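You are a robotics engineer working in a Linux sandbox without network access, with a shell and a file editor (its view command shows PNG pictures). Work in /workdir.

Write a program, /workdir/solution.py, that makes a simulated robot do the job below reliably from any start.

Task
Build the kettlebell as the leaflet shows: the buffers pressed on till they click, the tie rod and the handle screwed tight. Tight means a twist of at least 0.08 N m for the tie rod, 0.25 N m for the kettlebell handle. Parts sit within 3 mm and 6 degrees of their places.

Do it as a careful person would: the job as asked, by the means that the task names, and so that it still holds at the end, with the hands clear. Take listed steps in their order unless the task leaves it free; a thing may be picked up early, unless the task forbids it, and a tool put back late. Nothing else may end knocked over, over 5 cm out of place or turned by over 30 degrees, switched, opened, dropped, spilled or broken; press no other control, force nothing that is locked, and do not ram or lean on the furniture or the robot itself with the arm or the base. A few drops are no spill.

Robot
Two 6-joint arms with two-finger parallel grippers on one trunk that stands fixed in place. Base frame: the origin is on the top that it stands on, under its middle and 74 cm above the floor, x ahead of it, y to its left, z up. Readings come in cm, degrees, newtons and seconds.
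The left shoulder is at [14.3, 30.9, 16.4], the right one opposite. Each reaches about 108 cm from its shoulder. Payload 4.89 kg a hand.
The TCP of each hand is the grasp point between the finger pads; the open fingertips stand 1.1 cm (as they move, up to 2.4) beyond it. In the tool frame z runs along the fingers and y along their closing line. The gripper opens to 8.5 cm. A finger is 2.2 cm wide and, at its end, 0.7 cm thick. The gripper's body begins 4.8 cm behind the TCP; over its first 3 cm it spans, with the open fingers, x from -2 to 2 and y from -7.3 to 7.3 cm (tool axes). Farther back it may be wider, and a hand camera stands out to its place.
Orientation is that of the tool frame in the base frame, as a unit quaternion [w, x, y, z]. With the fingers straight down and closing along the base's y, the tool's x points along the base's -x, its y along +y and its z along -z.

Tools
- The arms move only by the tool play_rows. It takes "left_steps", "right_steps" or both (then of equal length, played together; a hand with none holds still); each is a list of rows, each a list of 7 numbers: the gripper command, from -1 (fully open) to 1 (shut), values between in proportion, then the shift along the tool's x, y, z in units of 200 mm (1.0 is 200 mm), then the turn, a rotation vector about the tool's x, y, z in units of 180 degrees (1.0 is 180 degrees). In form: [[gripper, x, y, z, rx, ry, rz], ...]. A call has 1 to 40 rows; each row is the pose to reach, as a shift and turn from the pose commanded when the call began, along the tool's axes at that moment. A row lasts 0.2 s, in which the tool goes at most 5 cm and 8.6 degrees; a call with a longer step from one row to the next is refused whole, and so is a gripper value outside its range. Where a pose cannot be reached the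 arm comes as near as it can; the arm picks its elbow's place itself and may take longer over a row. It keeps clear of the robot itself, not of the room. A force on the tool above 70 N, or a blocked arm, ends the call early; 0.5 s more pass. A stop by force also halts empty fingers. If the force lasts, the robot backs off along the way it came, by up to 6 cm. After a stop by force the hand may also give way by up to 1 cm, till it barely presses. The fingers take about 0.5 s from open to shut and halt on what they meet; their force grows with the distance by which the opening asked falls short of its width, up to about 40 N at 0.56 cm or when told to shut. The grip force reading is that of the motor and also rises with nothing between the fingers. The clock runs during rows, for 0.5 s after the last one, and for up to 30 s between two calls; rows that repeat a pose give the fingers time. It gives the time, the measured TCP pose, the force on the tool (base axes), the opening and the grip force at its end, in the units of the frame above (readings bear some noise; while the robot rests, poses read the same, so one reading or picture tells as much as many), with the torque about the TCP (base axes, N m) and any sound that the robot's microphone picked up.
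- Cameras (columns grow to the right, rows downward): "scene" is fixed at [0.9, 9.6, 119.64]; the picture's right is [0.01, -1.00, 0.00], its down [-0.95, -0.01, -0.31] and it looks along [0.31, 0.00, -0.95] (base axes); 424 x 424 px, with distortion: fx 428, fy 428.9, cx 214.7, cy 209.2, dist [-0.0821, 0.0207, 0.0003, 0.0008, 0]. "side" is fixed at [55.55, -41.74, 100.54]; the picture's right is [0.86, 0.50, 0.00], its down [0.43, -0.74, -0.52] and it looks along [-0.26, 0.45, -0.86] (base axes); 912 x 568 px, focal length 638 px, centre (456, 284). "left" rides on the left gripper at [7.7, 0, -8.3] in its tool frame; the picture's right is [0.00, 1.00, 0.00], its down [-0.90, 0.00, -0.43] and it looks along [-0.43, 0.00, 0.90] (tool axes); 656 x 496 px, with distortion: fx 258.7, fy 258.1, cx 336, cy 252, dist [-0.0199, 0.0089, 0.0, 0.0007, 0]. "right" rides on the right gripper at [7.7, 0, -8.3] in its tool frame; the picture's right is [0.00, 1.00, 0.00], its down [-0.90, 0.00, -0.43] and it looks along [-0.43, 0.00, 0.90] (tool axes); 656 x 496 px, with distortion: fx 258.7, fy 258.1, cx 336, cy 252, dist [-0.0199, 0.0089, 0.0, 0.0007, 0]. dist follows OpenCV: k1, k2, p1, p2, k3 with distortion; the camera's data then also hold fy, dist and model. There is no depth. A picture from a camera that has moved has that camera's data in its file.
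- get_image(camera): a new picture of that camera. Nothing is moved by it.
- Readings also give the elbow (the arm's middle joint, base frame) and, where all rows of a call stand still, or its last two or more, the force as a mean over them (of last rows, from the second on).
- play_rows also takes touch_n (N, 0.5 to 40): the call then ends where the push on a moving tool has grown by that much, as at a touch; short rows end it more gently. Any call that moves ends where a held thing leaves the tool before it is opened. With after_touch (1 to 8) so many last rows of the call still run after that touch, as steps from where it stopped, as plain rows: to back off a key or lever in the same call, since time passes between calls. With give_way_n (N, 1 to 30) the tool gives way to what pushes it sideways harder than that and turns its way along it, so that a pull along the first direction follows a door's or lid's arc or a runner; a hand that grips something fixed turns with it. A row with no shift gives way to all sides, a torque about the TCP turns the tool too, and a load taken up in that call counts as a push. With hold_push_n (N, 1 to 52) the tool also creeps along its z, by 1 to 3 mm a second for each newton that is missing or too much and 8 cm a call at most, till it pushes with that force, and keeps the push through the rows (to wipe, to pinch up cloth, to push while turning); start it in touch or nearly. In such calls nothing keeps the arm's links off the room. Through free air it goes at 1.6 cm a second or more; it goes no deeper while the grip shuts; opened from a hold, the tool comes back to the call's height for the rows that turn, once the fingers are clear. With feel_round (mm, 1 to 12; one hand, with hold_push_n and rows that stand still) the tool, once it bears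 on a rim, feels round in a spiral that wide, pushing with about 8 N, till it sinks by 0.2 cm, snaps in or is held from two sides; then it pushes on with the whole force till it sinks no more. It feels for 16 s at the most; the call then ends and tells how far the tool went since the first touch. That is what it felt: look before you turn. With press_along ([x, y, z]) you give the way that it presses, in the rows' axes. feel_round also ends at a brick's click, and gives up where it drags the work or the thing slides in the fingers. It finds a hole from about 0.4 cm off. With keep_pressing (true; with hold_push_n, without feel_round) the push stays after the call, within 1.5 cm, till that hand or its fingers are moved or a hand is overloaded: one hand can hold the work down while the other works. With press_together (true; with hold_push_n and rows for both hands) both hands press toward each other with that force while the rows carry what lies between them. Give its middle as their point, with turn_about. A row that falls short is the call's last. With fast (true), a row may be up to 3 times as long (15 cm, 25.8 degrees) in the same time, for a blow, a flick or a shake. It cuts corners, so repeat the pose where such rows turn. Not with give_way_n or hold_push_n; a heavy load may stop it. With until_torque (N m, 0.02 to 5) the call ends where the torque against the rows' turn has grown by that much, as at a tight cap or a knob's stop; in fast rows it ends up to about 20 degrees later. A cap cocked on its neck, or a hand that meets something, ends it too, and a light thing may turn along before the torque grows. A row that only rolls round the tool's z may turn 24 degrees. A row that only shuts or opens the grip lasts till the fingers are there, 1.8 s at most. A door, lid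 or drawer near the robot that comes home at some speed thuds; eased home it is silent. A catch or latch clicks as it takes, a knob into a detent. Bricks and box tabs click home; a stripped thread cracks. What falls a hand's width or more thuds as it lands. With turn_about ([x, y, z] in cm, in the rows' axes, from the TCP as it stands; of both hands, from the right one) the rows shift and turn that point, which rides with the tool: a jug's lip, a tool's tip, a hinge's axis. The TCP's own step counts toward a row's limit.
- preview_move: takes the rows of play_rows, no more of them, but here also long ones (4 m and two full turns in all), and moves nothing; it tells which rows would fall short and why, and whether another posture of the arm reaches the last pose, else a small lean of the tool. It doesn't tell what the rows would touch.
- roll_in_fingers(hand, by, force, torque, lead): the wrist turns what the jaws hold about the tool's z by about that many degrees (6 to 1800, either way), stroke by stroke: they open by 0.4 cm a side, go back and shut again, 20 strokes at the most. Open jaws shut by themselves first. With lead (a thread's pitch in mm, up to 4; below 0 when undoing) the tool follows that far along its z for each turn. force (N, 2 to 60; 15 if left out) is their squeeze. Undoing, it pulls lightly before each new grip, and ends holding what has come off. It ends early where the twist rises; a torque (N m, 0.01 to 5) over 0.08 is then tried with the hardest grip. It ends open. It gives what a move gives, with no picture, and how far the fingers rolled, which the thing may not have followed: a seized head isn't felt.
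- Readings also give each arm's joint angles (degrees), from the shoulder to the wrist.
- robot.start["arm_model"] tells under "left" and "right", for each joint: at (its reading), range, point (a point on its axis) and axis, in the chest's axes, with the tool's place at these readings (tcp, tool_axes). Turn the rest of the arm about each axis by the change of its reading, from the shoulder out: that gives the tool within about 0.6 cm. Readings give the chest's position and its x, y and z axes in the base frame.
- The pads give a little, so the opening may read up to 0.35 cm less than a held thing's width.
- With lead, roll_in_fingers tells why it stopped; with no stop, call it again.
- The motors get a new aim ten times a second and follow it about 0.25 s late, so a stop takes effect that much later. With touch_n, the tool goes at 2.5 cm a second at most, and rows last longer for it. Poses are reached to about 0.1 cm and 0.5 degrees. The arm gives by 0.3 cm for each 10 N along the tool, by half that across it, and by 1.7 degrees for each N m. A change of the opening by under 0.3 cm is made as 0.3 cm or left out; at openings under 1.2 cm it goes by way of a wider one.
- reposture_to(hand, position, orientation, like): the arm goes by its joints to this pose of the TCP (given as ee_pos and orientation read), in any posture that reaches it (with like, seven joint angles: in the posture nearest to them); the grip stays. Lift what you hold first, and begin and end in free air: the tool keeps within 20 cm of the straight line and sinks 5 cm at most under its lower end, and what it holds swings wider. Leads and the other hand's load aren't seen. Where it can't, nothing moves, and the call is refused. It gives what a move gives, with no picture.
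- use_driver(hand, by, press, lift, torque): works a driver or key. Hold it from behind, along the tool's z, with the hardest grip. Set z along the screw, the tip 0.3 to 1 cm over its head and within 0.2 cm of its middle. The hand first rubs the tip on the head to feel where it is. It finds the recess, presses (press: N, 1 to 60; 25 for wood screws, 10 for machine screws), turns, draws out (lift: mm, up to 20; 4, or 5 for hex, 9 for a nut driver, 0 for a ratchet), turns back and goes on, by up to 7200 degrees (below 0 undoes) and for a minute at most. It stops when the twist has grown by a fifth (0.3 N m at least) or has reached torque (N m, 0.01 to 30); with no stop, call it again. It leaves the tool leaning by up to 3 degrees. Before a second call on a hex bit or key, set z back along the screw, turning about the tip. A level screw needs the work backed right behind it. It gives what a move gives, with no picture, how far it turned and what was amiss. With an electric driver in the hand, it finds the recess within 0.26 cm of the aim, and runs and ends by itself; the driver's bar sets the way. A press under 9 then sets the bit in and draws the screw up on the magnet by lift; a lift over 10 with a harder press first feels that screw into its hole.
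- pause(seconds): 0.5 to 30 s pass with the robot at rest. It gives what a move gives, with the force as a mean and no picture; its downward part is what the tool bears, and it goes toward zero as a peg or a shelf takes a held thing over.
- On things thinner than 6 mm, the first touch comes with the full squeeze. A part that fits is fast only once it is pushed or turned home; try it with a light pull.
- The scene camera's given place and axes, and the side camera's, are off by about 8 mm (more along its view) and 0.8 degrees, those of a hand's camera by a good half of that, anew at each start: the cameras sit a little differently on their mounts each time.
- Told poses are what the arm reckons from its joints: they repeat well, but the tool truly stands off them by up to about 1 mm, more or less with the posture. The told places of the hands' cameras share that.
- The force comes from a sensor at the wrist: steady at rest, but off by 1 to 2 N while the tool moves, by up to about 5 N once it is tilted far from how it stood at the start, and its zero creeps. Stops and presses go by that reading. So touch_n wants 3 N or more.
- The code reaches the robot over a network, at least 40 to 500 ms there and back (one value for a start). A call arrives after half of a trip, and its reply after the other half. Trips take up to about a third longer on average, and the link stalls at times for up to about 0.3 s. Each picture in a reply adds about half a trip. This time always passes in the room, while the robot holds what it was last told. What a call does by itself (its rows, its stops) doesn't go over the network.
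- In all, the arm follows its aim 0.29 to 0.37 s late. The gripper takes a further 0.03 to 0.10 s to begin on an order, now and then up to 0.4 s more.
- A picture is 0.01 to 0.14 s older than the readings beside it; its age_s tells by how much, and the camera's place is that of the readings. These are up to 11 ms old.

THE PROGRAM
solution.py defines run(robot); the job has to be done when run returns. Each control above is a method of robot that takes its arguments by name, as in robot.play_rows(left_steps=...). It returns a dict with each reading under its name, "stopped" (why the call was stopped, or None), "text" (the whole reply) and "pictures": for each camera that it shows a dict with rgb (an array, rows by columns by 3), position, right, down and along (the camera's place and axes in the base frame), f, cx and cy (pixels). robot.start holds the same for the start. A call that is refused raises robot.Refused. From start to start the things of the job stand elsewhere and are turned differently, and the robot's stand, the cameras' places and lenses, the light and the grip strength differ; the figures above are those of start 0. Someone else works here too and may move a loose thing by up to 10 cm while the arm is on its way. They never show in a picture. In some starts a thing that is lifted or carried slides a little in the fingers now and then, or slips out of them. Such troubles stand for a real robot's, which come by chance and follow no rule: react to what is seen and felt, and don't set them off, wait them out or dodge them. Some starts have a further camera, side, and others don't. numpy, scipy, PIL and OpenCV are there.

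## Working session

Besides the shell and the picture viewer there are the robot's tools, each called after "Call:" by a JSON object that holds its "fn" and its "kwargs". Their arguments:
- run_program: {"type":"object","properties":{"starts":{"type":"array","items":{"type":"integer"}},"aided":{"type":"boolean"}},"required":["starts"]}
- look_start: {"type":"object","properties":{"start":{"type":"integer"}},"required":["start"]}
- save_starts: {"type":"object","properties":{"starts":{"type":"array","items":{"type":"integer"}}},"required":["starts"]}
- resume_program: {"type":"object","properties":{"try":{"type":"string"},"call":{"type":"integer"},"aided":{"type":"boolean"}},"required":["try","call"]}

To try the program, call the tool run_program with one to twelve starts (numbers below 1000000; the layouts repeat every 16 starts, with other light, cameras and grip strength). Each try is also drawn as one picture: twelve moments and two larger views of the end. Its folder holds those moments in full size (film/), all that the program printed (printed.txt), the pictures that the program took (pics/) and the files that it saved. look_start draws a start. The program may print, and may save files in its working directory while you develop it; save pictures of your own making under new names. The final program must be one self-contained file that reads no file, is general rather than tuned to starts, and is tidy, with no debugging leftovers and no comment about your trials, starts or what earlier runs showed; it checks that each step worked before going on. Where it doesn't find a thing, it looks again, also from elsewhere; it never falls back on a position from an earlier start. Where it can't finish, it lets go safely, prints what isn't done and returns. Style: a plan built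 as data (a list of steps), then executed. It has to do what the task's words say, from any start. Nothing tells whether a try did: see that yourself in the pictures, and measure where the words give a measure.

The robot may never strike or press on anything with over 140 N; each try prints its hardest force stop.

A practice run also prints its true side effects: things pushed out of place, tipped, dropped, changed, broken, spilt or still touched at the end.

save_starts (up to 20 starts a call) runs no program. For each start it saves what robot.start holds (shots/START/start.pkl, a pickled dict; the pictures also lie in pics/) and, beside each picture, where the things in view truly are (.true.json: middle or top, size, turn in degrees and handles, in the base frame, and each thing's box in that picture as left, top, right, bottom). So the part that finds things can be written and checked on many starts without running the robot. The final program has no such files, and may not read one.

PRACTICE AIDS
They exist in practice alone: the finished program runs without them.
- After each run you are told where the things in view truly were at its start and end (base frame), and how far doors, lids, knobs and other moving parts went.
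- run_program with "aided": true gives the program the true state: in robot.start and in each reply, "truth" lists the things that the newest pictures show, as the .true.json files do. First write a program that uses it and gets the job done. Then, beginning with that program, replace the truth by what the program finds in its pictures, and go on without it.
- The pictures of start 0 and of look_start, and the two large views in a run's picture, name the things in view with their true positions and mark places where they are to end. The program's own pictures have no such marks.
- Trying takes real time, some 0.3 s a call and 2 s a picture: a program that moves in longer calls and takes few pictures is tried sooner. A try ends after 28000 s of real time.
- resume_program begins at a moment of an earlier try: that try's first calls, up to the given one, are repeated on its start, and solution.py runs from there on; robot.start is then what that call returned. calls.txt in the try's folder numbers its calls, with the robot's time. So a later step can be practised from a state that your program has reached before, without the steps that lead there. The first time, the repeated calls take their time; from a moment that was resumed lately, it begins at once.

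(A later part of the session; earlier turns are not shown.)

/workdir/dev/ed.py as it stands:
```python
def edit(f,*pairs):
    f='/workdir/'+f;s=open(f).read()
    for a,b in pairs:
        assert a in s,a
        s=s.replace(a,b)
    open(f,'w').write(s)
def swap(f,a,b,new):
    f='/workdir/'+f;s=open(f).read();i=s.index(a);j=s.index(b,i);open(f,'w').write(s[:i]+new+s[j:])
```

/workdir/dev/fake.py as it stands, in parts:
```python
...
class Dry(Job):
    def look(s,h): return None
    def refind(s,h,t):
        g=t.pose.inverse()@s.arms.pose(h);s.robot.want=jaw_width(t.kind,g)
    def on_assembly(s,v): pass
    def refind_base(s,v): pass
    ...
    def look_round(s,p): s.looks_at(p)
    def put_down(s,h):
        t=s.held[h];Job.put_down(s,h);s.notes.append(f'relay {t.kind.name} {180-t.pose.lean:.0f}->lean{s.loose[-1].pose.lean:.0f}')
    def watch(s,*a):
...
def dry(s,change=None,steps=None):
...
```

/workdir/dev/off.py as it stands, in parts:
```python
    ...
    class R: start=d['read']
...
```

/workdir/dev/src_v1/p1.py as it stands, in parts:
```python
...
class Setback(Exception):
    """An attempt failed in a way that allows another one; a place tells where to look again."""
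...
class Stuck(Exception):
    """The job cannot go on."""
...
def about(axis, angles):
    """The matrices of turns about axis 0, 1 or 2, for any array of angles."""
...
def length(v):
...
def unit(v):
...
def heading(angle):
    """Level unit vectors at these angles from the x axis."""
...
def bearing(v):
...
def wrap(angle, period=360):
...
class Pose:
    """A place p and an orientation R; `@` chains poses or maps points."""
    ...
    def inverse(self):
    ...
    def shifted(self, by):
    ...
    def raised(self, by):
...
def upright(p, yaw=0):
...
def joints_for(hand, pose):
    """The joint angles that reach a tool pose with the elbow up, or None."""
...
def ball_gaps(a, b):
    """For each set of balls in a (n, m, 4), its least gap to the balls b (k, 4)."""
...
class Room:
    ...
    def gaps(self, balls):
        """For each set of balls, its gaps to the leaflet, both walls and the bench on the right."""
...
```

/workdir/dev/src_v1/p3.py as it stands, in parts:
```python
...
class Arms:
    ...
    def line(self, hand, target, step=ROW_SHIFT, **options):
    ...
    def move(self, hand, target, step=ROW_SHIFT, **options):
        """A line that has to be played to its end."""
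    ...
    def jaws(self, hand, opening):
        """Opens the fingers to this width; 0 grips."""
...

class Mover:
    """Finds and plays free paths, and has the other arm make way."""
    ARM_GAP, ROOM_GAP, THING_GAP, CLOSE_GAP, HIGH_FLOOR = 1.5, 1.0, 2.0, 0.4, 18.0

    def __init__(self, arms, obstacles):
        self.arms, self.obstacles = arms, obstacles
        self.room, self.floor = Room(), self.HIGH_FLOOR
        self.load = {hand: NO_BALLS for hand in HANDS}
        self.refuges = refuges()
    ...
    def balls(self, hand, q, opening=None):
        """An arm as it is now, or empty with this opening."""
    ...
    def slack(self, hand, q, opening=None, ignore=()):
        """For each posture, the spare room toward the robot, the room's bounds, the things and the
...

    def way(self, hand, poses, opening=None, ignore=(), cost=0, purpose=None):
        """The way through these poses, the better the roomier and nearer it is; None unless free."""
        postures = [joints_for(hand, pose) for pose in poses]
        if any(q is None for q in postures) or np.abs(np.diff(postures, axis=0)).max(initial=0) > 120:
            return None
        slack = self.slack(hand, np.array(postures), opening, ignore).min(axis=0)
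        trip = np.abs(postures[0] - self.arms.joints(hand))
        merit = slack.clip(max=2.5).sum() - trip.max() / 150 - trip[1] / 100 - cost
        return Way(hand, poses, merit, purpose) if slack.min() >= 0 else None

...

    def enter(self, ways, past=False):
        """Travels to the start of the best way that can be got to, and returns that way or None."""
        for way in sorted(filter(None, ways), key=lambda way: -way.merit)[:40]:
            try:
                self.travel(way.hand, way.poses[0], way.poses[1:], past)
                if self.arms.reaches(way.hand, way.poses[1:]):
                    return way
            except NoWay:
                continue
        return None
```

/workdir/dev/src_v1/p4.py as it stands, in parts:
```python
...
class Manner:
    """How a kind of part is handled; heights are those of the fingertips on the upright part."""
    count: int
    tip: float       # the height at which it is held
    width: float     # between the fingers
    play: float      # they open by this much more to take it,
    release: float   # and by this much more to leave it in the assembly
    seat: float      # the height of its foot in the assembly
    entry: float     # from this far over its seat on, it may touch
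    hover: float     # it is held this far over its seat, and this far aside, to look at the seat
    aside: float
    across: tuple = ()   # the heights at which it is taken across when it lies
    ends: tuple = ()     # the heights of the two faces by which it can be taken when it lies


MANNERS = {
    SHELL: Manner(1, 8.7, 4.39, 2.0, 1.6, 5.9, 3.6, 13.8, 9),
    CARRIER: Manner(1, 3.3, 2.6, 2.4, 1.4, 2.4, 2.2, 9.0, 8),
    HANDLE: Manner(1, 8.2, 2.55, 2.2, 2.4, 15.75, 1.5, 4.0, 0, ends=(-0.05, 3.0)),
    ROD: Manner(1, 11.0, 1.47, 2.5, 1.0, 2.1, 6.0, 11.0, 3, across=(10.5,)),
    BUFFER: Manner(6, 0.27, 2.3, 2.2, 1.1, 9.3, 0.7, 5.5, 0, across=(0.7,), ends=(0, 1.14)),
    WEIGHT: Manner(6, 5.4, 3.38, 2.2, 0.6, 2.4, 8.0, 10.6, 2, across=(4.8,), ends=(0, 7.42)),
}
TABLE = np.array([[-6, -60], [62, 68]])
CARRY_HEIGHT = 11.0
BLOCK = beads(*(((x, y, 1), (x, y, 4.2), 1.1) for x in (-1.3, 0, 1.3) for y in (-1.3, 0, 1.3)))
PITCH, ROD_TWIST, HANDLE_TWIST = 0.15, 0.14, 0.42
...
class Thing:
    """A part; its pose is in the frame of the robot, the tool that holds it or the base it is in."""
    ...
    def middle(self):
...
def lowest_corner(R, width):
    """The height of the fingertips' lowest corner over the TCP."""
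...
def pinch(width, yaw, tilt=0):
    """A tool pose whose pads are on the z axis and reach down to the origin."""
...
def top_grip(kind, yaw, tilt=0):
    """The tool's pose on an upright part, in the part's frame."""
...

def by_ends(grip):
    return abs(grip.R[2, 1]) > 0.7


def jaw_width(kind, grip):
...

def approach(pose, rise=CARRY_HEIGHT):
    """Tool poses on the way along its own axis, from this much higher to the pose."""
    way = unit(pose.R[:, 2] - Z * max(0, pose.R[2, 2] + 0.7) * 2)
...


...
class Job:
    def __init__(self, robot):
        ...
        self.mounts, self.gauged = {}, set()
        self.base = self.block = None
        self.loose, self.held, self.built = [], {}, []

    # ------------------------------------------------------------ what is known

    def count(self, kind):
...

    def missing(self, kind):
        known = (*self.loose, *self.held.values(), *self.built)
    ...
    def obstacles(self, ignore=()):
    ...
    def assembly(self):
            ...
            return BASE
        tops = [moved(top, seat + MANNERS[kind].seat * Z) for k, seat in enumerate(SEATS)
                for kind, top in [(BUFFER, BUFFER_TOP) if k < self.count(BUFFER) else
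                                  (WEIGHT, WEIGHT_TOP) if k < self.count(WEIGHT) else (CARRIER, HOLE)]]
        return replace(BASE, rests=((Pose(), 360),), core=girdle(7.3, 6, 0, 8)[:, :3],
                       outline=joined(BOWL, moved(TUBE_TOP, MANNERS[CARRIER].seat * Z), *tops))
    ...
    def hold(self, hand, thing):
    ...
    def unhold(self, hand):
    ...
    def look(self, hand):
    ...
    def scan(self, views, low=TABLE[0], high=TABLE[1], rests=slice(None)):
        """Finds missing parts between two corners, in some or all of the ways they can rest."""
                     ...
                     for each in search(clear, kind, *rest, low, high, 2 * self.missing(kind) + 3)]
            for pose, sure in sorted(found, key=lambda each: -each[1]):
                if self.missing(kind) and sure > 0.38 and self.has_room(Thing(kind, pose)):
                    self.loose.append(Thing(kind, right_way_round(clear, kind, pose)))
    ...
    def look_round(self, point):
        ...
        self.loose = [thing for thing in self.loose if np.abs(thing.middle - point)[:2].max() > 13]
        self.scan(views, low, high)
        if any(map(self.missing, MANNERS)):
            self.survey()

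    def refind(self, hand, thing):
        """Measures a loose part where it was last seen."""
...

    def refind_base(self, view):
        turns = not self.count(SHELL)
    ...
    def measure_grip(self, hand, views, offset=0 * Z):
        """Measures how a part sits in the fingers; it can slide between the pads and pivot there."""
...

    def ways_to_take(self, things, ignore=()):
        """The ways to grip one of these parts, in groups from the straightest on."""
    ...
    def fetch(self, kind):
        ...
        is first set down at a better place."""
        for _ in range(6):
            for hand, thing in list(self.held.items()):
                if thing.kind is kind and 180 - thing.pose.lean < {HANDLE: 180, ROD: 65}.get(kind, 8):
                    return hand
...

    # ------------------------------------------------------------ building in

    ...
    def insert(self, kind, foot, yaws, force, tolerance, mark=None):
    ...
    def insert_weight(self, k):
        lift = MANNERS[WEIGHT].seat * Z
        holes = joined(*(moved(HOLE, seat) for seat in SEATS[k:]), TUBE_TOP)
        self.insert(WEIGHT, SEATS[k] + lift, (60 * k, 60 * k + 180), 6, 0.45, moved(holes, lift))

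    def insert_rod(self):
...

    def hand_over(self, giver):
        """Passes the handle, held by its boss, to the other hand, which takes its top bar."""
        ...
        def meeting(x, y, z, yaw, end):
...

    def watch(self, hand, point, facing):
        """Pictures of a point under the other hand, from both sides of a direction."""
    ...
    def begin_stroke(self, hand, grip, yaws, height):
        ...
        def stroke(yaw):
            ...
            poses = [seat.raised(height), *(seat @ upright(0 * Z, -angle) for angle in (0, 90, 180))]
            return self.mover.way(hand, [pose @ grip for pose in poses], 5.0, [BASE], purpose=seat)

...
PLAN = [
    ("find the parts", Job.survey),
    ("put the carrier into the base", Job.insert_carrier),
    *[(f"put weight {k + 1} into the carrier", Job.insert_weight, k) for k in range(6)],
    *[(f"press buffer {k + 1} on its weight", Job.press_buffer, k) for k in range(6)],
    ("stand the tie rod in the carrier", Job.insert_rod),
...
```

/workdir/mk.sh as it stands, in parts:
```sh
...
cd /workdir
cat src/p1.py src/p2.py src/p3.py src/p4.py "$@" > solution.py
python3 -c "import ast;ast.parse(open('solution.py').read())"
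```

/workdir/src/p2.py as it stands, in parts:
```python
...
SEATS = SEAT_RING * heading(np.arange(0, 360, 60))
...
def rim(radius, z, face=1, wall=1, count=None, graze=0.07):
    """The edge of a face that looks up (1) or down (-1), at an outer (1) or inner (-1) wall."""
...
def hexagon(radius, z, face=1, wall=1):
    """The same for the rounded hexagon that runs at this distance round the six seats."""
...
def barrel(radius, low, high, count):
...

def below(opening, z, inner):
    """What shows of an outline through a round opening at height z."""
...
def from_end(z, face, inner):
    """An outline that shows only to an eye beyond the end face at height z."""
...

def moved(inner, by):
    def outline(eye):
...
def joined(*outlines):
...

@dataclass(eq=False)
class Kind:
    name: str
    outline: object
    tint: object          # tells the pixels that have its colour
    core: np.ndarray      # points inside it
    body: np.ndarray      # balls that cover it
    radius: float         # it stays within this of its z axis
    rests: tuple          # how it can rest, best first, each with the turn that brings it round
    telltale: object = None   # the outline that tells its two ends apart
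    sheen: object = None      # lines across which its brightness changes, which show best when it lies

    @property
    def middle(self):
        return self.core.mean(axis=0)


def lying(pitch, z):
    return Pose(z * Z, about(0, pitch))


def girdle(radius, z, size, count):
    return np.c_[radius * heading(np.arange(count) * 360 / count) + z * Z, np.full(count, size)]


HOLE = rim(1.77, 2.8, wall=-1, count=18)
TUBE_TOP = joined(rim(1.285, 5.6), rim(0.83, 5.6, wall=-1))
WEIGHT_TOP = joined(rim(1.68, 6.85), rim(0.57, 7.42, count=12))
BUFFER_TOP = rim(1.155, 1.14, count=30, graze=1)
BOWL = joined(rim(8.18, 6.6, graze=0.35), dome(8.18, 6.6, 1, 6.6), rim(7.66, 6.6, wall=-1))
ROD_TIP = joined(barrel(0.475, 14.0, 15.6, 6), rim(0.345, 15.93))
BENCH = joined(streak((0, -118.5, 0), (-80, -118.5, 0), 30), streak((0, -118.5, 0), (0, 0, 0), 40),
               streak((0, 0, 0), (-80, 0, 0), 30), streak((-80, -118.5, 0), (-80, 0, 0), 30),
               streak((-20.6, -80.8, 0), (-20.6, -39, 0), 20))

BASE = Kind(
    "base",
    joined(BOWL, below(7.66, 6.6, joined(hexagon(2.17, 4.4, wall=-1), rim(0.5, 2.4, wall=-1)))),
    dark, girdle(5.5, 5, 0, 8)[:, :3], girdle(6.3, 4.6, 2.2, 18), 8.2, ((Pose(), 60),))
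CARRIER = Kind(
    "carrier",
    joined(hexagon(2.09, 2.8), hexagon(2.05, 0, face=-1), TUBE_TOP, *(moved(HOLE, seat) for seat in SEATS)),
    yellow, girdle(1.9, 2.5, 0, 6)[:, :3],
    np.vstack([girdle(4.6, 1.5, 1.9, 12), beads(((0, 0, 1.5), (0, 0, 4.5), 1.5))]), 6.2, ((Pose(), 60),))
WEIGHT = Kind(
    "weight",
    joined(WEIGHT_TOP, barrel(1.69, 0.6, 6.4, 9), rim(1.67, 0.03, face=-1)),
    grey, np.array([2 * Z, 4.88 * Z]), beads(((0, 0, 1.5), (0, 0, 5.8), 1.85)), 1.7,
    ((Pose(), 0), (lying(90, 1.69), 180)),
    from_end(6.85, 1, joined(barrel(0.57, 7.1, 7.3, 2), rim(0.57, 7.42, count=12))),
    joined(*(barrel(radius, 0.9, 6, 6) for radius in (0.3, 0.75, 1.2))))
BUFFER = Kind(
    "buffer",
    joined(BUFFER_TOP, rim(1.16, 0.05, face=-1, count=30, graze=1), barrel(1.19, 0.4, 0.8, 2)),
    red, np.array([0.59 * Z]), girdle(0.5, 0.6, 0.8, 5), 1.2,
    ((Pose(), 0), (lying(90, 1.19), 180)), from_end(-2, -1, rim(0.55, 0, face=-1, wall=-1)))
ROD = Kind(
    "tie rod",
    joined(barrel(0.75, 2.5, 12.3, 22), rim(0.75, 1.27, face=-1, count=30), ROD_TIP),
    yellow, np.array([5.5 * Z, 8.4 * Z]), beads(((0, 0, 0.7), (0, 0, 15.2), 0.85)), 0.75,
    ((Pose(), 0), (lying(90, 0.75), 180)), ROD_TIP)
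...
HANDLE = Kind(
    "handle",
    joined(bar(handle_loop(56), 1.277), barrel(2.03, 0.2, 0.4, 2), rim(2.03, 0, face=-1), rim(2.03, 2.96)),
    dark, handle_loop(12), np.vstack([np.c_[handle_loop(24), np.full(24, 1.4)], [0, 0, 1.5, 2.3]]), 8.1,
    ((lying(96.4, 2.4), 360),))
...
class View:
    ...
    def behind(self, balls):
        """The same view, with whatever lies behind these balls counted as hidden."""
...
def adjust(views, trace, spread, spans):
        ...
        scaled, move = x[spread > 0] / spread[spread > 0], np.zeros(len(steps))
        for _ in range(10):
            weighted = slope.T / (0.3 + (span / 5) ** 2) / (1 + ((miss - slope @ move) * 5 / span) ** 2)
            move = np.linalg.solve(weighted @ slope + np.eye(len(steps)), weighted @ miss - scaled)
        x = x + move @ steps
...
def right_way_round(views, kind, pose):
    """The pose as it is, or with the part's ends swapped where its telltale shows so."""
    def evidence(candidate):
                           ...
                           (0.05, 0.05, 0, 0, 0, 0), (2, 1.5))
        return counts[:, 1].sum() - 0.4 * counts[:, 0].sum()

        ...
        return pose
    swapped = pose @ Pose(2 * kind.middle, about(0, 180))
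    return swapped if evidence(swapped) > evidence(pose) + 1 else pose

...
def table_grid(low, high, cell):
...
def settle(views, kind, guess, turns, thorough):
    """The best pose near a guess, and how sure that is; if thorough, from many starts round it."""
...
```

```bash
cd /workdir/dev && python3 - <<'E'
from ed import *
swap('src/p2.py','def below(','def moved(','''def screened(z, clear, inner):
    """What shows of an outline past the plane at height z. The test `clear` is given the eye's
    height over that plane and the radius at which each line of sight crosses it."""
    def outline(eye):
        points, tangents, seen = inner(eye)
        crossing = points + (eye - points) * (z - points[..., 2:]) / (eye[..., 2:] - points[..., 2:])
        return points, tangents, seen & clear(eye[..., 2] - z, length(crossing[..., :2]))
    return outline


''')
edit('src/p2.py',
("""    joined(BOWL, below(7.66, 6.6, joined(hexagon(2.17, 4.4, wall=-1), rim(0.5, 2.4, wall=-1)))),
""","""    joined(BOWL, SOCKET),
"""),
("""ROD_TIP = ""","""SOCKET = screened(6.6, lambda over, radius: radius < 7.5,
                  joined(hexagon(2.17, 4.4, wall=-1), rim(0.5, 2.4, wall=-1)))
PIN = screened(6.85, lambda over, radius: (over > 0) | (radius > 1.8),
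               joined(barrel(0.57, 7, 7.3, 3), rim(0.57, 7.42, count=16, graze=1)))
PIN_HOLE = screened(-2, lambda over, radius: over < 0, rim(0.55, 0, face=-1, wall=-1))
ROD_TIP = """),
("""    ((Pose(), 0), (lying(90, 1.69), 180)),
    from_end(6.85, 1, joined(barrel(0.57, 7.1, 7.3, 2), rim(0.57, 7.42, count=12))),
""","""    ((Pose(), 0), (lying(90, 1.69), 180)), PIN,
"""),
("from_end(-2, -1, rim(0.55, 0, face=-1, wall=-1)))","PIN_HOLE)"),
("counts[:, 1].sum() - 0.4 * counts[:, 0].sum()","counts[:, 1].sum() - 0.6 * counts[:, 0].sum()"),
("""    swapped = pose @ Pose(2 * kind.middle, about(0, 180))
""","""    swapped = pose @ kind.flip
"""),
("""        return self.core.mean(axis=0)
""","""        return self.core.mean(axis=0)

    @property
    def flip(self):
        \"\"\"The move that swaps its ends.\"\"\"
        return Pose(2 * self.middle, about(0, 180))
"""))
edit('src/p3.py',
("""    def way(self, hand, poses, opening=None, ignore=(), cost=0, purpose=None):
        \"\"\"The way through these poses, the better the roomier and nearer it is; None unless free.\"\"\"
""","""    def way(self, hand, poses, opening=None, ignore=(), cost=0, purpose=None, snug=False):
        \"\"\"The way through these poses, the better the roomier and nearer it is; None unless free.
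        A snug way may all but graze the things.\"\"\"
"""),
("""        trip = np.abs(postures[0]""","""        slack[-2] += snug * (self.CLOSE_GAP - 0.1)
        trip = np.abs(postures[0]"""),
("""    def enter(self, ways, past=False):
        \"\"\"Travels to the start of the best way that can be got to, and returns that way or None.\"\"\"
        for way in sorted(filter(None, ways), key=lambda way: -way.merit)[:40]:
""","""    def enter(self, ways, past=False):
        \"\"\"Travels to the start of the best way that can be got to, and returns that way or None.\"\"\"
        for way in best_of(ways):
"""),
("""class Mover:""","""def best_of(ways):
    return sorted(filter(None, ways), key=lambda way: -way.merit)[:40]


class Mover:"""))
edit('src/p4.py',
("""    ends: tuple = ()     # the heights of the two faces by which it can be taken when it lies
""","""    faces: tuple = ()    # the heights of pairs of faces by which it can be taken when it lies
"""),
("ends=(-0.05, 3.0))","faces=((-0.05, 3.0), (8.47, 11.03)))"),("ends=(0, 1.14))","faces=((0, 1.14),))"),("ends=(0, 7.42))","faces=((0, 7.42),))"))
swap('src/p4.py','def by_ends(','def approach(','''@dataclass
class Grip:
    """The tool's pose in a loose part's frame; the straighter it is, the lower its rank."""
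    thing: Thing
    pose: Pose
    width: float
    rank: int

    @property
    def tool(self):
        return self.thing.pose @ self.pose

    def opening(self, snug):
        return min(self.width + MANNERS[self.thing.kind].play / (1 + snug), FULL_OPENING)


def grips_on(thing):
    kind, axis, tilts = thing.kind, thing.pose.R[:, 2], range(-45, 46, 15)
    manner = MANNERS[kind]
    if abs(axis[2]) > 0.7:
        footing = Pose() if axis[2] > 0 else kind.flip
        poses = (footing @ top_grip(kind, yaw, tilt) for yaw in range(0, 360, 15) for tilt in tilts)
        return [Grip(thing, pose, manner.width, round(180 - pose.lean)) for pose in poses]
    side, grips = unit(np.cross(Z, axis)), []
    holds = [(z, manner.width, 0) for z in manner.across]
    holds += [(np.mean(faces), np.ptp(faces), 90) for faces in manner.faces]
    for (z, width, yaw), half, tilt in itertools.product(holds, (0, 180), tilts):
        frame = Pose(thing.pose @ (z * Z), np.transpose([axis, side, np.cross(axis, side)]))
        reach = min(1.4, frame.p[2] - 0.3)
        pose = thing.pose.inverse() @ frame @ pinch(width, yaw + half, tilt).raised(-reach)
        rank = 150 + 10 * z + abs(tilt) if yaw else 180 - pose.lean
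        grips.append(Grip(thing, pose, width, round(rank)))
    return grips


def ready(thing):
    """Whether a held part can go on to the assembly as it is held."""
    tool = thing.pose.inverse()
    if thing.kind is HANDLE:
        return tool.lean > 150 or tool.p[2] < 5
    return 180 - tool.lean < (65 if thing.kind is ROD else 8)


''')
edit('src/p4.py',
("""        self.loose, self.held, self.built = [], {}, []
""","""        self.loose, self.held, self.built = [], {}, []
        self.phantoms = []   # places where a part was not found again
        self.misses = []     # tool poses at which a grip failed
"""),
("""    def missing(self, kind):""","""    def filled(self, kind, seat):
        return any(part.kind is kind and length((part.pose.p - seat)[:2]) < 1 for part in self.built)

    def missing(self, kind):"""),
("""        tops = [moved(top, seat + MANNERS[kind].seat * Z) for k, seat in enumerate(SEATS)
                for kind, top in [(BUFFER, BUFFER_TOP) if k < self.count(BUFFER) else
                                  (WEIGHT, WEIGHT_TOP) if k < self.count(WEIGHT) else (CARRIER, HOLE)]]
""","""        tops = [moved(top, seat + MANNERS[kind].seat * Z) for seat in SEATS
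                for kind, top in [(BUFFER, BUFFER_TOP) if self.filled(BUFFER, seat) else
                                  (WEIGHT, WEIGHT_TOP) if self.filled(WEIGHT, seat) else (CARRIER, HOLE)]]
"""),
("""            for pose, sure in sorted(found, key=lambda each: -each[1]):
                if self.missing(kind) and sure > 0.38 and""","""            found = [(pose, sure - 0.15 * sum(length(pose @ kind.middle - place) < 1.5 for place in self.phantoms))
                     for pose, sure in found]
            for pose, sure in sorted(found, key=lambda each: -each[1]):
                if self.missing(kind) and sure > 0.41 and"""),
("""        self.scan(views, low, high)
        if any(map(self.missing, MANNERS)):
""","""        self.scan(views, low, high)
        self.scan(views, low - 12, high + 12)
        if any(map(self.missing, MANNERS)):
"""),
("""        holes = joined(*(moved(HOLE, seat) for seat in SEATS[k:]), TUBE_TOP)
        self.insert(WEIGHT, SEATS[k] + lift, (60 * k, 60 * k + 180), 6, 0.45, moved(holes, lift))
""","""        holes = joined(*(moved(HOLE, seat) for seat in SEATS if not self.filled(WEIGHT, seat)), TUBE_TOP)
        if not self.filled(WEIGHT, SEATS[k]):
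            self.insert(WEIGHT, SEATS[k] + lift, (60 * k, 60 * k + 180), 6, 0.45, moved(holes, lift))
"""))
swap('src/p4.py','    def refind(','    def refind_base','''    def measure(self, view, thing, thorough):
        """Measures a loose part near where it was last seen; returns whether it is there."""
        turns = thing.kind is CARRIER or abs(thing.pose.R[2, 2]) < 0.7
        pose, sure = settle([view], thing.kind, thing.pose, turns, thorough)
        if sure > 0.35:
            thing.pose = pose
        return sure > 0.35

    def refind(self, hand, thing):
        view, expected = self.look(hand).behind(self.obstacles([thing, ROD])), thing.middle
        if not self.measure(view, thing, thorough=True):
            self.phantoms.append(expected)
            raise Setback(f"the {thing.kind.name} is not where it was", expected)
        seen, thing.pose = thing.pose, right_way_round([view], thing.kind, thing.pose)
        if thing.pose is not seen or length(thing.middle - expected) > 0.8:
            raise Setback(f"the {thing.kind.name} lies otherwise than was thought")

''')
swap('src/p4.py','    def ways_to_take(','    # ------------------------------------------------------------ building in','''    def ways_to_take(self, things, snug, ignore=()):
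        """The ways to grip one of these parts, in groups from the straightest on."""
        def way(hand, grip):
            if not any(np.less(grip.tool.gap(miss), (1.5, 25)).all() for miss in self.misses):
                return self.mover.way(hand, approach(grip.tool), grip.opening(snug), [grip.thing, *ignore],
                                      purpose=grip, snug=snug)

        grips = sorted((grip for thing in things for grip in grips_on(thing)), key=lambda grip: grip.rank)
        for _, group in itertools.groupby(grips, key=lambda grip: grip.rank):
            yield itertools.starmap(way, itertools.product(HANDS, group))

    def in_the_way(self, things):
        """The loose parts without which one of these could be taken."""
        for thing in things:
            others = [other for other in self.loose if other is not thing and other.kind is not ROD]
            for other in sorted(others, key=lambda other: ball_gaps(other.balls[None], thing.balls)[0])[:3]:
                if any(map(any, self.ways_to_take([thing], True, [other]))):
                    yield other

    def pick(self, things):
        """Takes one of these parts; returns the hand, or None where none can be got at."""
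        for snug in (False, True):
            for ways in self.ways_to_take(things, snug):
                way = self.mover.enter(ways)
                if way:
                    self.take(way.hand, way.purpose, snug)
                    return way.hand
        return None

    def take(self, hand, grip, snug):
        arms, thing = self.arms, grip.thing
        arms.jaws(hand, grip.opening(snug))
        self.refind(hand, thing)
        above, *_, at = approach(grip.tool)
        arms.move(hand, above)
        if arms.line(hand, at, step=2, touch_n=5):
            self.misses.append(at)
            arms.line(hand, above)
            raise Setback(f"the fingers met something at the {thing.kind.name}", thing.middle)
        self.measure(self.look(hand).behind(self.obstacles([thing, ROD])), thing, thorough=False)
        arms.jaws(hand, 0)
        if abs(arms.opening(hand) - grip.width) > 0.55:
            self.misses.append(at)
            arms.jaws(hand, grip.opening(snug))
            arms.line(hand, above, step=2.5)
            raise Setback(f"the fingers missed the {thing.kind.name}", thing.middle)
        pose, held_at = arms.pose(hand).inverse() @ thing.pose, grip.pose.p * Z
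        self.loose.remove(thing)
        self.hold(hand, Thing(thing.kind, pose.shifted((grip.pose.inverse() @ held_at - pose @ held_at) * Y)))
        arms.move(hand, above, step=2.5)

    def free_spots(self, kind, near):
        """Places on the table with room for a part, the roomier and nearer ones first."""
        spots = table_grid((18, -44), (44, 46), 4).reshape(-1, 3)
        size = 4.5 if kind is WEIGHT else 8 if kind is ROD else kind.radius
        room = ball_gaps(np.c_[spots + 3 * Z, np.full(len(spots), size)][:, None], self.obstacles())
        order = np.argsort(length((spots - near)[:, :2]) / 15 - room.clip(max=5))
        return spots[order[room[order] > 0]][:16:2]

    def awkwardness(self, thing):
        """Up to 2 for a part that could not be taken straight where it is."""
        groups = itertools.islice(self.ways_to_take([thing], False), 2)
        return next((k for k, ways in enumerate(groups) if any(ways)), 2)

    def ways_to_put(self, hand, rest, opening):
        """The ways to bring the held part to this rest on the table, or the tie rod into its block."""
        kind, grip = self.held[hand].kind, self.held[hand].pose.inverse()
        level = 0 if abs(grip.R[2, 1]) > 0.7 else -bearing(grip.R[:, 1])
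        to_block = kind is ROD and rest.lean < 10
        spots = [self.block.p] if to_block else self.free_spots(kind, self.arms.pose(hand).p)
        centred = rest.shifted(-(rest @ kind.middle) * [1, 1, 0])
        for spot, yaw, roll in itertools.product(spots, range(0, 360, 30), (0, 180)):
            part = upright(spot, yaw) @ centred @ upright(0 * Z, level + roll)
            tool = part @ grip
            drop = max(0, 0.2 - tool.p[2] - lowest_corner(tool.R, self.arms.opening(hand)))
            tool = tool.raised(drop)
            way = self.mover.way(hand, [tool.raised(CARRY_HEIGHT), tool, *approach(tool)[::-1]], opening,
                                 [ROD] if to_block else [], purpose=Thing(kind, part))
            if way and drop < 0.8:
                yield replace(way, merit=way.merit - 5 * self.awkwardness(way.purpose))

    def put_down(self, hand):
        """Sets the held part down, upright if that can be done."""
        arms, kind = self.arms, self.held[hand].kind
        opening = min(arms.opening(hand) + MANNERS[kind].play, FULL_OPENING)
        ways = (self.mover.enter(self.ways_to_put(hand, rest, opening)) for rest, _ in kind.rests)
        way = next(filter(None, ways), None)
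        if way is None:
            raise Setback(f"there is no place to put the {kind.name} down")
        tool = way.poses[1]
        arms.move(hand, tool.raised(6 if kind is ROD else 2), step=2.5)
        arms.line(hand, tool.raised(-0.15), step=0.3, touch_n=4, free=False)
        arms.jaws(hand, opening)
        self.unhold(hand)
        self.loose.append(way.purpose)
        arms.move(hand, way.poses[-1], step=2.5)

    def fetch(self, kind):
        """Returns a hand that holds such a part. What has to be taken askew, or is in the way,
        is first set down at a better place."""
        for _ in range(8):
            for hand, thing in list(self.held.items()):
                if thing.kind is kind and ready(thing):
                    return hand
                self.put_down(hand)
            things = [thing for thing in self.loose if thing.kind is kind]
            if not things:
                raise Setback(f"no {kind.name} is in sight", self.base.p)
            if not (self.pick(things) or self.pick(list(self.in_the_way(things)))):
                self.misses.clear()
                raise Setback(f"the {kind.name} is out of reach", things[0].middle)
        raise Setback(f"the {kind.name} cannot be taken from above")

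''')
swap('src/p4.py','    def hand_over(','    def watch(','''    def meeting(self, giver, x, y, z, yaw, end):
        """The giver's way to a place where the other hand can take the handle's top bar, or None."""
        mover, boss, bar = self.mover, self.held[giver].pose.inverse(), top_grip(HANDLE, end)
        offer = Pose((x, y, z), about(2, yaw + 180 * (giver == "right")) @ about(0, 45))
        ways = [mover.way(hand, approach(offer @ grip, 7), BAR_OPENING, purpose=grip)
                for hand, grip in ((giver, boss), (OTHER[giver], bar))]
        if not all(ways):
            return None
        giving, taking = (mover.balls(way.hand, joints_for(way.hand, way.poses[-1]), BAR_OPENING) for way in ways)
        if ball_gaps(giving, taking[0])[0] < 1:
            return None
        return mover.way(giver, [offer @ boss], cost=z / 10 - sum(way.merit for way in ways), purpose=ways)

    def hand_over(self, giver):
        """Passes the handle, held by its boss, to the other hand, which takes its top bar."""
        arms, mover, taker = self.arms, self.mover, OTHER[giver]
        places = itertools.product((28, 38), range(-30, 31, 12), (14, 24), (-30, 0, 30), (0, 180))
        arms.jaws(taker, BAR_OPENING)
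        for way in best_of(self.meeting(giver, *place) for place in places):
            giving, taking = way.purpose
            if mover.enter([way]) and mover.enter([taking], past=True):
                break
        else:
            raise Stuck("the hands cannot meet")
        self.measure_grip(giver, [self.look(giver), self.look(taker)])
        above, *_, at = approach(arms.pose(giver) @ self.held[giver].pose @ taking.purpose, 7)
        arms.move(taker, above)
        arms.move(taker, at, step=2, touch_n=5)
        arms.jaws(taker, 0)
        if abs(arms.opening(taker) - MANNERS[HANDLE].width) > 0.45:
            raise Setback("the fingers missed the handle's bar")
        arms.jaws(giver, BAR_OPENING)
        self.unhold(giver)
        self.hold(taker, Thing(HANDLE, taking.purpose.inverse()))
        arms.move(giver, giving.poses[0], step=2.5)
        return taker

''')
edit('src/p4.py',("CARRY_HEIGHT = 11.0\n","CARRY_HEIGHT, BAR_OPENING = 11.0, 5.0\n"),("for pose in poses], 5.0, [BASE]","for pose in poses], BAR_OPENING, [BASE]"),
("""        for _ in range(6):
            try:
                if setback:""","""        for _ in range(10):
            try:
                if setback:"""))
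edit('dev/fake.py',("""    def refind(s,h,t):
        g=t.pose.inverse()@s.arms.pose(h);s.robot.want=jaw_width(t.kind,g)
""","""    def refind(s,h,t): pass
    def measure(s,*a,**k): pass
    def take(s,h,g,snug):
        s.robot.want=g.width
        if snug: s.notes.append('snug '+g.thing.kind.name)
        Job.take(s,h,g,snug)
"""),("def look(s,h): return None","def look(s,h): return s\n    def behind(s,b): return s"))
E
(timeout 550 python3 fake.py 0 1 2 3 4 5 6 7 > f1.txt 2>&1 &) ; timeout 550 python3 fake.py 8 9 10 11 12 13 14 15 > f2.txt 2>&1; sleep 15; cat f1.txt f2.txt
```

```text
0 ok calls 258 rows 1344 noway 10 ['relay weight 15->lean0', 'relay weight 30->lean0', 'relay buffer 15->lean0', 'relay buffer 15->lean0'] 12s
1 ok calls 223 rows 1234 noway 2 ['relay buffer 15->lean0'] 6s
2 FAIL press buffer 6 on its weight: Setback('the buffer cannot be taken from above') None calls 258 rows 1266 noway 1 ['relay weight 15->lean0', 'relay weight 15->lean0', 'relay buffer 30->lean0', 'relay shell 0->lean0', 'relay shell 0->lean0', 'relay shell 0->lean0', 'relay shell 0->lean0', 'relay shell 0->lean0', 'relay shell 0->lean0', 'relay shell 0->lean0'] 36s
3 ok calls 227 rows 1218 noway 2 ['relay weight 15->lean0'] 6s
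4 ok calls 230 rows 1289 noway 1 ['relay buffer 30->lean0'] 6s
5 ok calls 234 rows 1238 noway 2 ['relay weight 15->lean0', 'relay buffer 30->lean0'] 8s
8 ok calls 224 rows 1155 noway 0 ['relay buffer 45->lean0'] 6s
9 ok calls 229 rows 1224 noway 4 ['relay buffer 15->lean0'] 6s
10 ok calls 234 rows 1250 noway 1 ['relay buffer 15->lean0', 'relay buffer 15->lean0'] 9s
11 ok calls 224 rows 1240 noway 6 ['relay weight 30->lean0'] 8s
12 ok calls 236 rows 1219 noway 2 ['relay weight 15->lean0', 'relay weight 15->lean0'] 8s
13 ok calls 240 rows 1271 noway 0 ['relay weight 15->lean0', 'relay buffer 15->lean0', 'one watch'] 8s
14 ok calls 234 rows 1266 noway 3 ['relay weight 15->lean0', 'relay handle 90->lean96', 'one watch'] 9s
15 ok calls 232 rows 1258 noway 9 ['relay buffer 15->lean0', 'relay buffer 30->lean0'] 9s
```

```bash
cd /workdir/dev && cat f1.txt | tail -2; python3 - <<'E'
from ed import *
edit('src/p4.py',
("""    def free_spots(self, kind, near):
        \"\"\"Places on the table with room for a part, the roomier and nearer ones first.\"\"\"
""","""    def free_spots(self, kind, near, wanted):
        \"\"\"Places on the table with room for a part, the roomier and nearer ones first,
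        and well away from the wanted parts.\"\"\"
"""),
("""        room = ball_gaps(np.c_[spots + 3 * Z, np.full(len(spots), size)][:, None], self.obstacles())
""","""        taken = np.vstack([self.obstacles(), *([*thing.middle, 12] for thing in wanted)])
        room = ball_gaps(np.c_[spots + 3 * Z, np.full(len(spots), size)][:, None], taken)
"""),
("def ways_to_put(self, hand, rest, opening):","def ways_to_put(self, hand, rest, opening, wanted):"),
("self.free_spots(kind, self.arms.pose(hand).p)","self.free_spots(kind, self.arms.pose(hand).p, wanted)"),
("def put_down(self, hand):","def put_down(self, hand, wanted=()):"),
("self.ways_to_put(hand, rest, opening))","self.ways_to_put(hand, rest, opening, wanted))"),
("""            for hand, thing in list(self.held.items()):
                if thing.kind is kind and ready(thing):
                    return hand
                self.put_down(hand)
            things =""","""            for hand, held in list(self.held.items()):
                if held.kind is kind and ready(held):
                    return hand
                self.put_down(hand, [thing for thing in self.loose if thing.kind is kind is not held.kind])
            things ="""))
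edit('dev/fake.py',("def put_down(s,h):","def put_down(s,h,w=()):"),("Job.put_down(s,h)","Job.put_down(s,h,w)"))
E
python3 fake.py 2
cat > rnd.py <<'E'
"""Random places of a dropped or moved part: can it be fetched and brought?"""
from fake import *
mode,n0,n1=sys.argv[1],int(sys.argv[2]),int(sys.argv[3])
for seed in range(n0,n1):
    rng=np.random.default_rng(seed);s=seed%16;info={}
    kind={'w':WEIGHT,'W':WEIGHT,'b':BUFFER,'B':BUFFER,'f':BUFFER,'r':ROD,'h':HANDLE,'s':SHELL,'c':CARRIER}[mode]
    order=[CARRIER]+[WEIGHT]*6+[BUFFER]*6+[ROD,SHELL,HANDLE];i=order.index(kind)+rng.integers(MANNERS[kind].count)
    def change(job):
        cnt={}
        for k in order[:i]:
            job.loose.remove(min((t for t in job.loose if t.kind is k),key=lambda t:length(t.middle-job.base.p)));c=cnt[k]=cnt.get(k,-1)+1
            job.built.append(Thing(k,Pose((SEATS[c] if k in(WEIGHT,BUFFER) else 0)+MANNERS[k].seat*Z)))
        T=[t for t in job.loose if t.kind is kind];t=T[rng.integers(len(T))];job.loose.remove(t)
        while 1:
            p=t.middle+(job.base.p-t.middle)*rng.uniform(0,1)*(mode in 'wbfr')+rng.uniform(0,10)*heading(rng.uniform(0,360))
            rest=kind.rests[mode in 'wbr'][0]
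            if mode=='f': rest=kind.flip
            new=Thing(kind,upright(p*[1,1,0],rng.uniform(0,360))@rest.shifted(-(rest@kind.middle)*[1,1,0]))
            B=new.balls[None]
            if ball_gaps(B,np.vstack([job.obstacles(),*job.mover.fixed.values()]))[0]>-.2 and job.mover.room.gaps(B).min()>0 and length((new.middle-job.base.p)[:2])>8 and -6<p[0] and p[1]>-58: break
        job.loose.append(new);info['p']=new.middle.round(1);info['d']=length((new.middle-job.base.p)[:2]).round(1);info['t']=new
        job.misses=[];f=job.pick
        def pick(things): return f([x for x in things if x.kind is not kind or x not in T])
        job.pick=pick;w=job.in_the_way;job.in_the_way=lambda things:w([x for x in things if x not in T])
    steps=[x for x in PLAN[1:] if x[1] is not Job.screw_rod]
    job,res=dry(s,change,steps[i:i+1]);print(seed,info['p'],info['d'],res,flush=True)
E
(timeout 500 python3 rnd.py w 0 32 > f1.txt 2>&1 &) ; timeout 500 python3 rnd.py w 32 64 > f2.txt 2>&1; sleep 5; cat f1.txt f2.txt | sed 's/relay weight//g;s/calls.*noway/nw/' | cut -c1-170
```

```text
5 ok calls 234 rows 1238 noway 2 ['relay weight 15->lean0', 'relay buffer 30->lean0'] 8s
6 ok calls 274 rows 1485 noway 8 ['relay weight 30->lean0', 'relay weight 30->lean0', 'relay buffer 15->lean0', 'relay buffer 15->lean0', 'relay buffer 15->lean0'] 20s
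2 ok calls 272 rows 1537 noway 1 ['relay weight 15->lean0', 'relay weight 15->lean0', 'relay buffer 30->lean0', 'relay shell 0->lean0', 'snug buffer', 'relay buffer 30->lean0'] 16s
0 [36.4 44.   1.7] 35.0 0 ok nw 0 [' 75->lean90', ' 45->lean0'] 2s
1 [31.3 38.8  1.7] 35.4 1 ok nw 0 [' 90->lean90', ' 45->lean0'] 2s
2 [48.  35.3  1.7] 44.3 2 ok nw 0 [' 90->lean90', ' 45->lean0'] 2s
3 [36.8 19.9  1.7] 26.5 3 ok nw 0 [' 45->lean0'] 1s
4 [47.5 35.7  1.7] 28.5 4 ok nw 0 [' 45->lean0'] 1s
5 [34.4 11.4  1.7] 13.9 5 ok nw 0 [' 90->lean90', ' 45->lean0'] 2s
6 [21.7 16.   1.7] 24.4 6 ok nw 0 [' 45->lean0'] 2s
7 [30.8  6.4  1.7] 12.5 7 ok nw 0 [' 60->lean0'] 1s
8 [29.8 29.5  1.7] 29.1 8 ok nw 0 [' 45->lean0'] 1s
9 [42.5 18.8  1.7] 21.1 9 ok nw 0 [' 45->lean0'] 2s
10 [34.8 37.7  1.7] 41.4 10 ok nw 0 [' 90->lean90', ' 45->lean0'] 2s
11 [37.1 23.3  1.7] 12.3 11 ok nw 2 [' 90->lean90', ' 60->lean0'] 2s
12 [40.7 28.5  1.7] 34.1 12 ok nw 0 [' 45->lean0'] 1s
13 [33.6 17.7  1.7] 14.2 13 ok nw 0 [' 90->lean90', ' 45->lean0'] 2s
14 [41.3 20.8  1.7] 24.4 14 ok nw 0 [' 60->lean0'] 1s
15 [37.6 20.8  1.7] 10.3 15 ok nw 0 [' 60->lean0'] 1s
16 [24.  31.6  1.7] 22.3 0 ok nw 0 [' 90->lean90', ' 45->lean0'] 2s
17 [34.6 52.2  1.7] 48.2 1 ok nw 0 [' 75->lean90', ' 45->lean0'] 2s
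18 [39.7  9.7  1.7] 17.4 2 ok nw 0 [' 90->lean90', ' 45->lean0'] 2s
19 [26.   6.5  1.7] 17.1 3 ok nw 0 [' 45->lean0'] 1s
20 [37.6 33.1  1.7] 25.0 4 ok nw 0 [' 60->lean0'] 1s
21 [40.6 16.1  1.7] 19.5 5 ok nw 0 [' 45->lean0'] 1s
22 [13.8 21.3  1.7] 32.5 6 ok nw 0 [' 75->lean90', ' 45->lean0'] 2s
23 [22.8  7.2  1.7] 13.6 7 ok nw 2 [' 60->lean0'] 1s
24 [27.1 25.6  1.7] 25.7 8 ok nw 2 [' 75->lean90', ' 60->lean0'] 1s
25 [39.4 44.9  1.7] 45.8 9 ok nw 0 [' 60->lean0'] 1s
26 [29.7 29.2  1.7] 32.5 10 ok nw 0 [' 60->lean0'] 1s
27 [32.  38.8  1.7] 27.7 11 ok nw 0 [' 45->lean0'] 1s
28 [39.7 25.2  1.7] 30.8 12 ok nw 0 [' 75->lean90', ' 45->lean0'] 3s
29 [41.1 29.   1.7] 27.3 13 ok nw 0 [' 60->lean0'] 1s
30 [42.7 11.   1.7] 15.2 14 ok nw 0 [' 75->lean90', ' 45->lean0'] 2s
31 [23.1 58.1  1.7] 48.9 15 ok nw 0 [' 120->lean90', ' 45->lean0'] 2s
32 [31.4 33.2  1.7] 23.5 0 ok nw 0 [' 75->lean90', ' 45->lean0'] 2s
33 [37.9 35.8  1.7] 31.7 1 ok nw 0 [' 75->lean90', ' 45->lean0'] 2s
34 [26.4 21.5  1.7] 29.6 2 ok nw 0 [' 90->lean90', ' 45->lean0'] 2s
35 [39.4 19.1  1.7] 25.9 3 ok nw 0 [' 45->lean0'] 2s
36 [40.3 40.   1.7] 31.8 4 ok nw 0 [' 90->lean90', ' 45->lean0'] 2s
37 [16.6 -2.6  1.7] 18.1 5 ok nw 2 [' 75->lean90', ' 45->lean0'] 2s
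38 [13.6 23.1  1.7] 34.1 6 ok nw 0 [' 105->lean90', ' 45->lean0'] 2s
39 [36.3 15.2  1.7] 22.6 7 ok nw 0 [' 60->lean0'] 1s
40 [43.2 15.2  1.7] 17.2 8 ok nw 0 [' 45->lean0'] 1s
41 [36.8 19.4  1.7] 20.2 9 ok nw 0 [' 45->lean0'] 1s
42 [26.8 12.9  1.7] 16.3 10 ok nw 0 [' 90->lean90', ' 45->lean0'] 2s
43 [31.9 48.   1.7] 36.8 11 ok nw 0 [' 105->lean90', ' 45->lean0'] 2s
44 [28.6 24.6  1.7] 32.6 12 ok nw 0 [' 45->lean0'] 2s
45 [44.  15.9  1.7] 17.8 13 ok nw 0 [' 45->lean0'] 1s
46 [28.3  8.4  1.7] 14.7 14 ok nw 0 [' 60->lean0'] 1s
47 [41.2 25.4  1.7] 15.8 15 ok nw 0 [' 75->lean90', ' 45->lean0'] 2s
48 [19.3  6.5  1.7] 10.1 0 FAIL put weight 1 into the carrier: Setback('the weight is out of reach') [38.681 56.528  3.44 ] nw 0 [] 0s
49 [34.5 20.   1.7] 16.3 1 ok nw 0 [' 60->lean0'] 1s
50 [41.6  1.1  1.7] 10.6 2 FAIL put weight 5 into the carrier: Setback('the weight is out of reach') [23.062 42.522  3.44 ] nw 0 [] 0s
51 [29.4 22.1  1.7] 29.7 3 ok nw 0 [' 90->lean90', ' 45->lean0'] 3s
52 [44.3 28.2  1.7] 20.5 4 ok nw 0 [' 45->lean0'] 1s
53 [41.  10.7  1.7] 14.6 5 ok nw 0 [' 105->lean90', ' 45->lean0'] 2s
54 [37.4  6.6  1.7] 16.0 6 ok nw 0 [' 60->lean0'] 1s
55 [35.  14.   1.7] 20.9 7 ok nw 2 [' 60->lean0'] 1s
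56 [31.4 32.8  1.7] 32.2 8 ok nw 0 [' 75->lean90', ' 45->lean0'] 2s
57 [21.6 12.5  1.7] 18.1 9 ok nw 0 [' 45->lean0'] 1s
58 [30.4 27.6  1.7] 30.9 10 ok nw 0 [' 75->lean90', ' 45->lean0'] 2s
59 [32.8 51.   1.7] 39.8 11 ok nw 0 [' 45->lean0'] 1s
60 [25.8 17.7  1.7] 27.8 12 ok nw 0 [' 90->lean90', ' 45->lean0'] 2s
61 [26.9 16.3  1.7] 13.4 13 ok nw 0 [' 90->lean90', ' 45->lean0'] 2s
62 [28.3  7.7  1.7] 14.1 14 ok nw 0 [' 60->lean0'] 1s
63 [41.6 54.   1.7] 43.7 15 ok nw 0 [' 90->lean90', ' 45->lean0'] 2s
```

```bash
cd /workdir/dev && python3 - <<'E'
from ed import *
edit('src/p4.py',("across=(4.8,)","across=(4.8, 5.9, 1.0)"),
("""        rank = 150 + 10 * z + abs(tilt) if yaw else 180 - pose.lean
""","""        rank = 150 + 10 * z + abs(tilt) if yaw else 180 - pose.lean + 100 * (z != manner.across[0])
"""))
edit('dev/rnd.py',("""            rest=kind""","""            if len(sys.argv)>4: p=job.base.p+rng.uniform(8.3,float(sys.argv[4]))*heading(rng.uniform(0,360))
            rest=kind"""),("print(seed,info['p'],info['d'],res","print(seed,info['p'],info['d'],'ax',round(abs(wrap(bearing(info['t'].pose.R[:,2])-bearing(info['p']-job.base.p),180))),res"),
("info['t']=new","info['t']=Thing(kind,new.pose)"))
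E
(timeout 500 python3 rnd.py w 0 40 11 > f1.txt 2>&1 &) ; timeout 500 python3 rnd.py w 40 80 11 > f2.txt 2>&1; sleep 9; cat f1.txt f2.txt | sed 's/relay weight//g;s/calls.*noway/nw/;s/put weight.*carrier//' | cut -c1-130 | grep -v " ok nw" ; cat f1.txt f2.txt | grep -c " ok "; cat f1.txt f2.txt | grep -c snug
```

```text
1 [47.5  2.9  1.7] 9.6 ax 83 1 FAIL : Setback('the weight is out of reach') [49.503 40.436  3.44 ] nw 0 [] 1s
2 [ 33.3 -16.8   1.7] 9.9 ax 75 2 FAIL : Setback('the weight is out of reach') [ 33.29  -16.753   1.69 ] nw 0 [] 1s
4 [32.9 15.2  1.7] 9.9 ax 63 4 FAIL : Setback('the weight is out of reach') [52.745 52.637  3.44 ] nw 0 [] 1s
6 [20.2 -9.5  1.7] 9.5 ax 65 6 FAIL : Setback('the weight is out of reach') [10.502 29.344  3.44 ] nw 0 [] 1s
13 [20.4  1.   1.7] 10.9 ax 18 13 FAIL : Setback('the weight cannot be taken from above') None nw 28 ['snug weight', ' 90->lean90'
14 [46.8  0.8  1.7] 10.3 ax 60 14 FAIL : Setback('the weight is out of reach') [26.57  31.501  3.44 ] nw 0 [] 1s
17 [30.8 -1.4  1.7] 9.0 ax 83 1 FAIL : Setback('the weight is out of reach') [43.663 47.848  3.44 ] nw 0 [] 1s
23 [ 33.4 -13.4   1.7] 9.8 ax 59 7 FAIL : Setback('the weight is out of reach') [20.616 30.632  3.44 ] nw 0 [] 1s
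26 [18.6 -6.4  1.7] 10.5 ax 59 10 FAIL : Setback('the weight cannot be taken from above') None nw 56 [' 90->lean90', ' 105->lean90
31 [45.2 13.3  1.7] 10.1 ax 86 15 FAIL : Setback('the weight is out of reach') [37.069 52.151  3.44 ] nw 0 [] 1s
34 [ 36.9 -16.2   1.7] 9.6 ax 57 2 FAIL : Setback('the weight is out of reach') [21.401 23.974  3.44 ] nw 0 [] 1s
45 [32.8 -5.9  1.7] 9.7 ax 84 13 FAIL : Setback('the weight is out of reach') [32.825 -5.884  1.69 ] nw 0 [] 1s
46 [46.6  2.3  1.7] 10.8 ax 74 14 FAIL : Setback('the weight is out of reach') [26.57  31.501  3.44 ] nw 0 [] 1s
48 [19.1 12.   1.7] 10.0 ax 60 0 FAIL : Setback('the weight cannot be taken from above') None nw 16 ['relay buffer 15->lean0', 're
55 [ 20.2 -11.1   1.7] 9.2 ax 68 7 FAIL : Setback('the weight is out of reach') [ 20.186 -11.1     1.69 ] nw 0 [] 1s
59 [44.8  8.3  1.7] 10.9 ax 28 11 FAIL : Setback('the weight is out of reach') [15.984 50.952  3.44 ] nw 0 [] 1s
67 [ 30.8 -13.5   1.7] 9.1 ax 77 3 FAIL : Setback('the weight is out of reach') [25.2   46.657  3.44 ] nw 0 [] 1s
79 [28.2  4.2  1.7] 9.7 ax 87 15 FAIL : Setback('the weight is out of reach') [48.695 43.044  3.44 ] nw 0 [] 1s
62
14
```

```bash
cd /workdir/dev && python3 - <<'E'
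from ed import *
edit('src/p2.py',("""    dark, girdle(5.5, 5, 0, 8)[:, :3], girdle(6.3, 4.6, 2.2, 18), 8.2, ((Pose(), 60),))""",
"""    dark, girdle(5.5, 5, 0, 8)[:, :3], np.vstack([girdle(7.45, 5.85, 0.95, 40), girdle(5.6, 3.4, 2, 16)]),
    8.2, ((Pose(), 60),))"""))
edit('dev/rnd.py',("ball_gaps(B,np.vstack([job.obstacles(),*job.mover.fixed.values()]))[0]>-.2","ball_gaps(B,np.vstack([job.obstacles(),*job.mover.fixed.values()]))[0]>-.1"))
E
(timeout 500 python3 rnd.py w 0 40 11 > f1.txt 2>&1 &) ; timeout 500 python3 rnd.py w 40 80 11 > f2.txt 2>&1; sleep 12; cat f1.txt f2.txt | sed 's/relay weight//g;s/calls.*noway/nw/;s/put weight.*carrier//' | cut -c1-190 | grep -v " ok nw" ; cat f1.txt f2.txt | grep -c " ok "; cat f1.txt f2.txt | grep -c snug
```

```text
1 [47.5  2.9  1.7] 9.6 ax 83 1 FAIL : Setback('the weight is out of reach') [49.503 40.436  3.44 ] nw 0 [] 1s
13 [20.4  1.   1.7] 10.9 ax 18 13 FAIL : Setback('the weight cannot be taken from above') None nw 28 ['snug weight', ' 90->lean90', ' 75->lean90', ' 75->lean90', ' 75->lean90', ' 75->lean90'
14 [46.8  0.8  1.7] 10.3 ax 60 14 FAIL : Setback('the weight is out of reach') [26.57  31.501  3.44 ] nw 0 [] 0s
17 [30.8 -1.4  1.7] 9.0 ax 83 1 FAIL : Setback('the weight is out of reach') [43.663 47.848  3.44 ] nw 0 [] 1s
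23 [ 33.4 -13.4   1.7] 9.8 ax 59 7 FAIL : Setback('the weight is out of reach') [20.616 30.632  3.44 ] nw 0 [] 1s
31 [45.2 13.3  1.7] 10.1 ax 86 15 FAIL : Setback('the weight is out of reach') [37.069 52.151  3.44 ] nw 0 [] 1s
34 [42.6  0.3  1.7] 10.8 ax 7 2 FAIL : Setback('the weight is out of reach') [21.401 23.974  3.44 ] nw 0 [] 1s
45 [32.8 -5.9  1.7] 9.7 ax 84 13 FAIL : Setback('the weight is out of reach') [32.825 -5.884  1.69 ] nw 0 [] 1s
46 [46.6  2.3  1.7] 10.8 ax 74 14 FAIL : Setback('the weight is out of reach') [26.57  31.501  3.44 ] nw 0 [] 1s
48 [19.1 12.   1.7] 10.0 ax 60 0 FAIL : Setback('the weight cannot be taken from above') None nw 32 ['relay buffer 15->lean0', 'relay buffer 0->lean0', 'relay buffer 0->lean0', 'relay buffer
55 [ 20.2 -11.1   1.7] 9.2 ax 68 7 FAIL : Setback('the weight is out of reach') [ 20.186 -11.1     1.69 ] nw 0 [] 1s
59 [44.8  8.3  1.7] 10.9 ax 28 11 FAIL : Setback('the weight is out of reach') [15.984 50.952  3.44 ] nw 0 [] 1s
67 [ 30.8 -13.5   1.7] 9.1 ax 77 3 FAIL : Setback('the weight is out of reach') [25.2   46.657  3.44 ] nw 0 [] 1s
79 [28.2  4.2  1.7] 9.7 ax 87 15 FAIL : Setback('the weight is out of reach') [48.695 43.044  3.44 ] nw 0 [] 1s
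66
12
```

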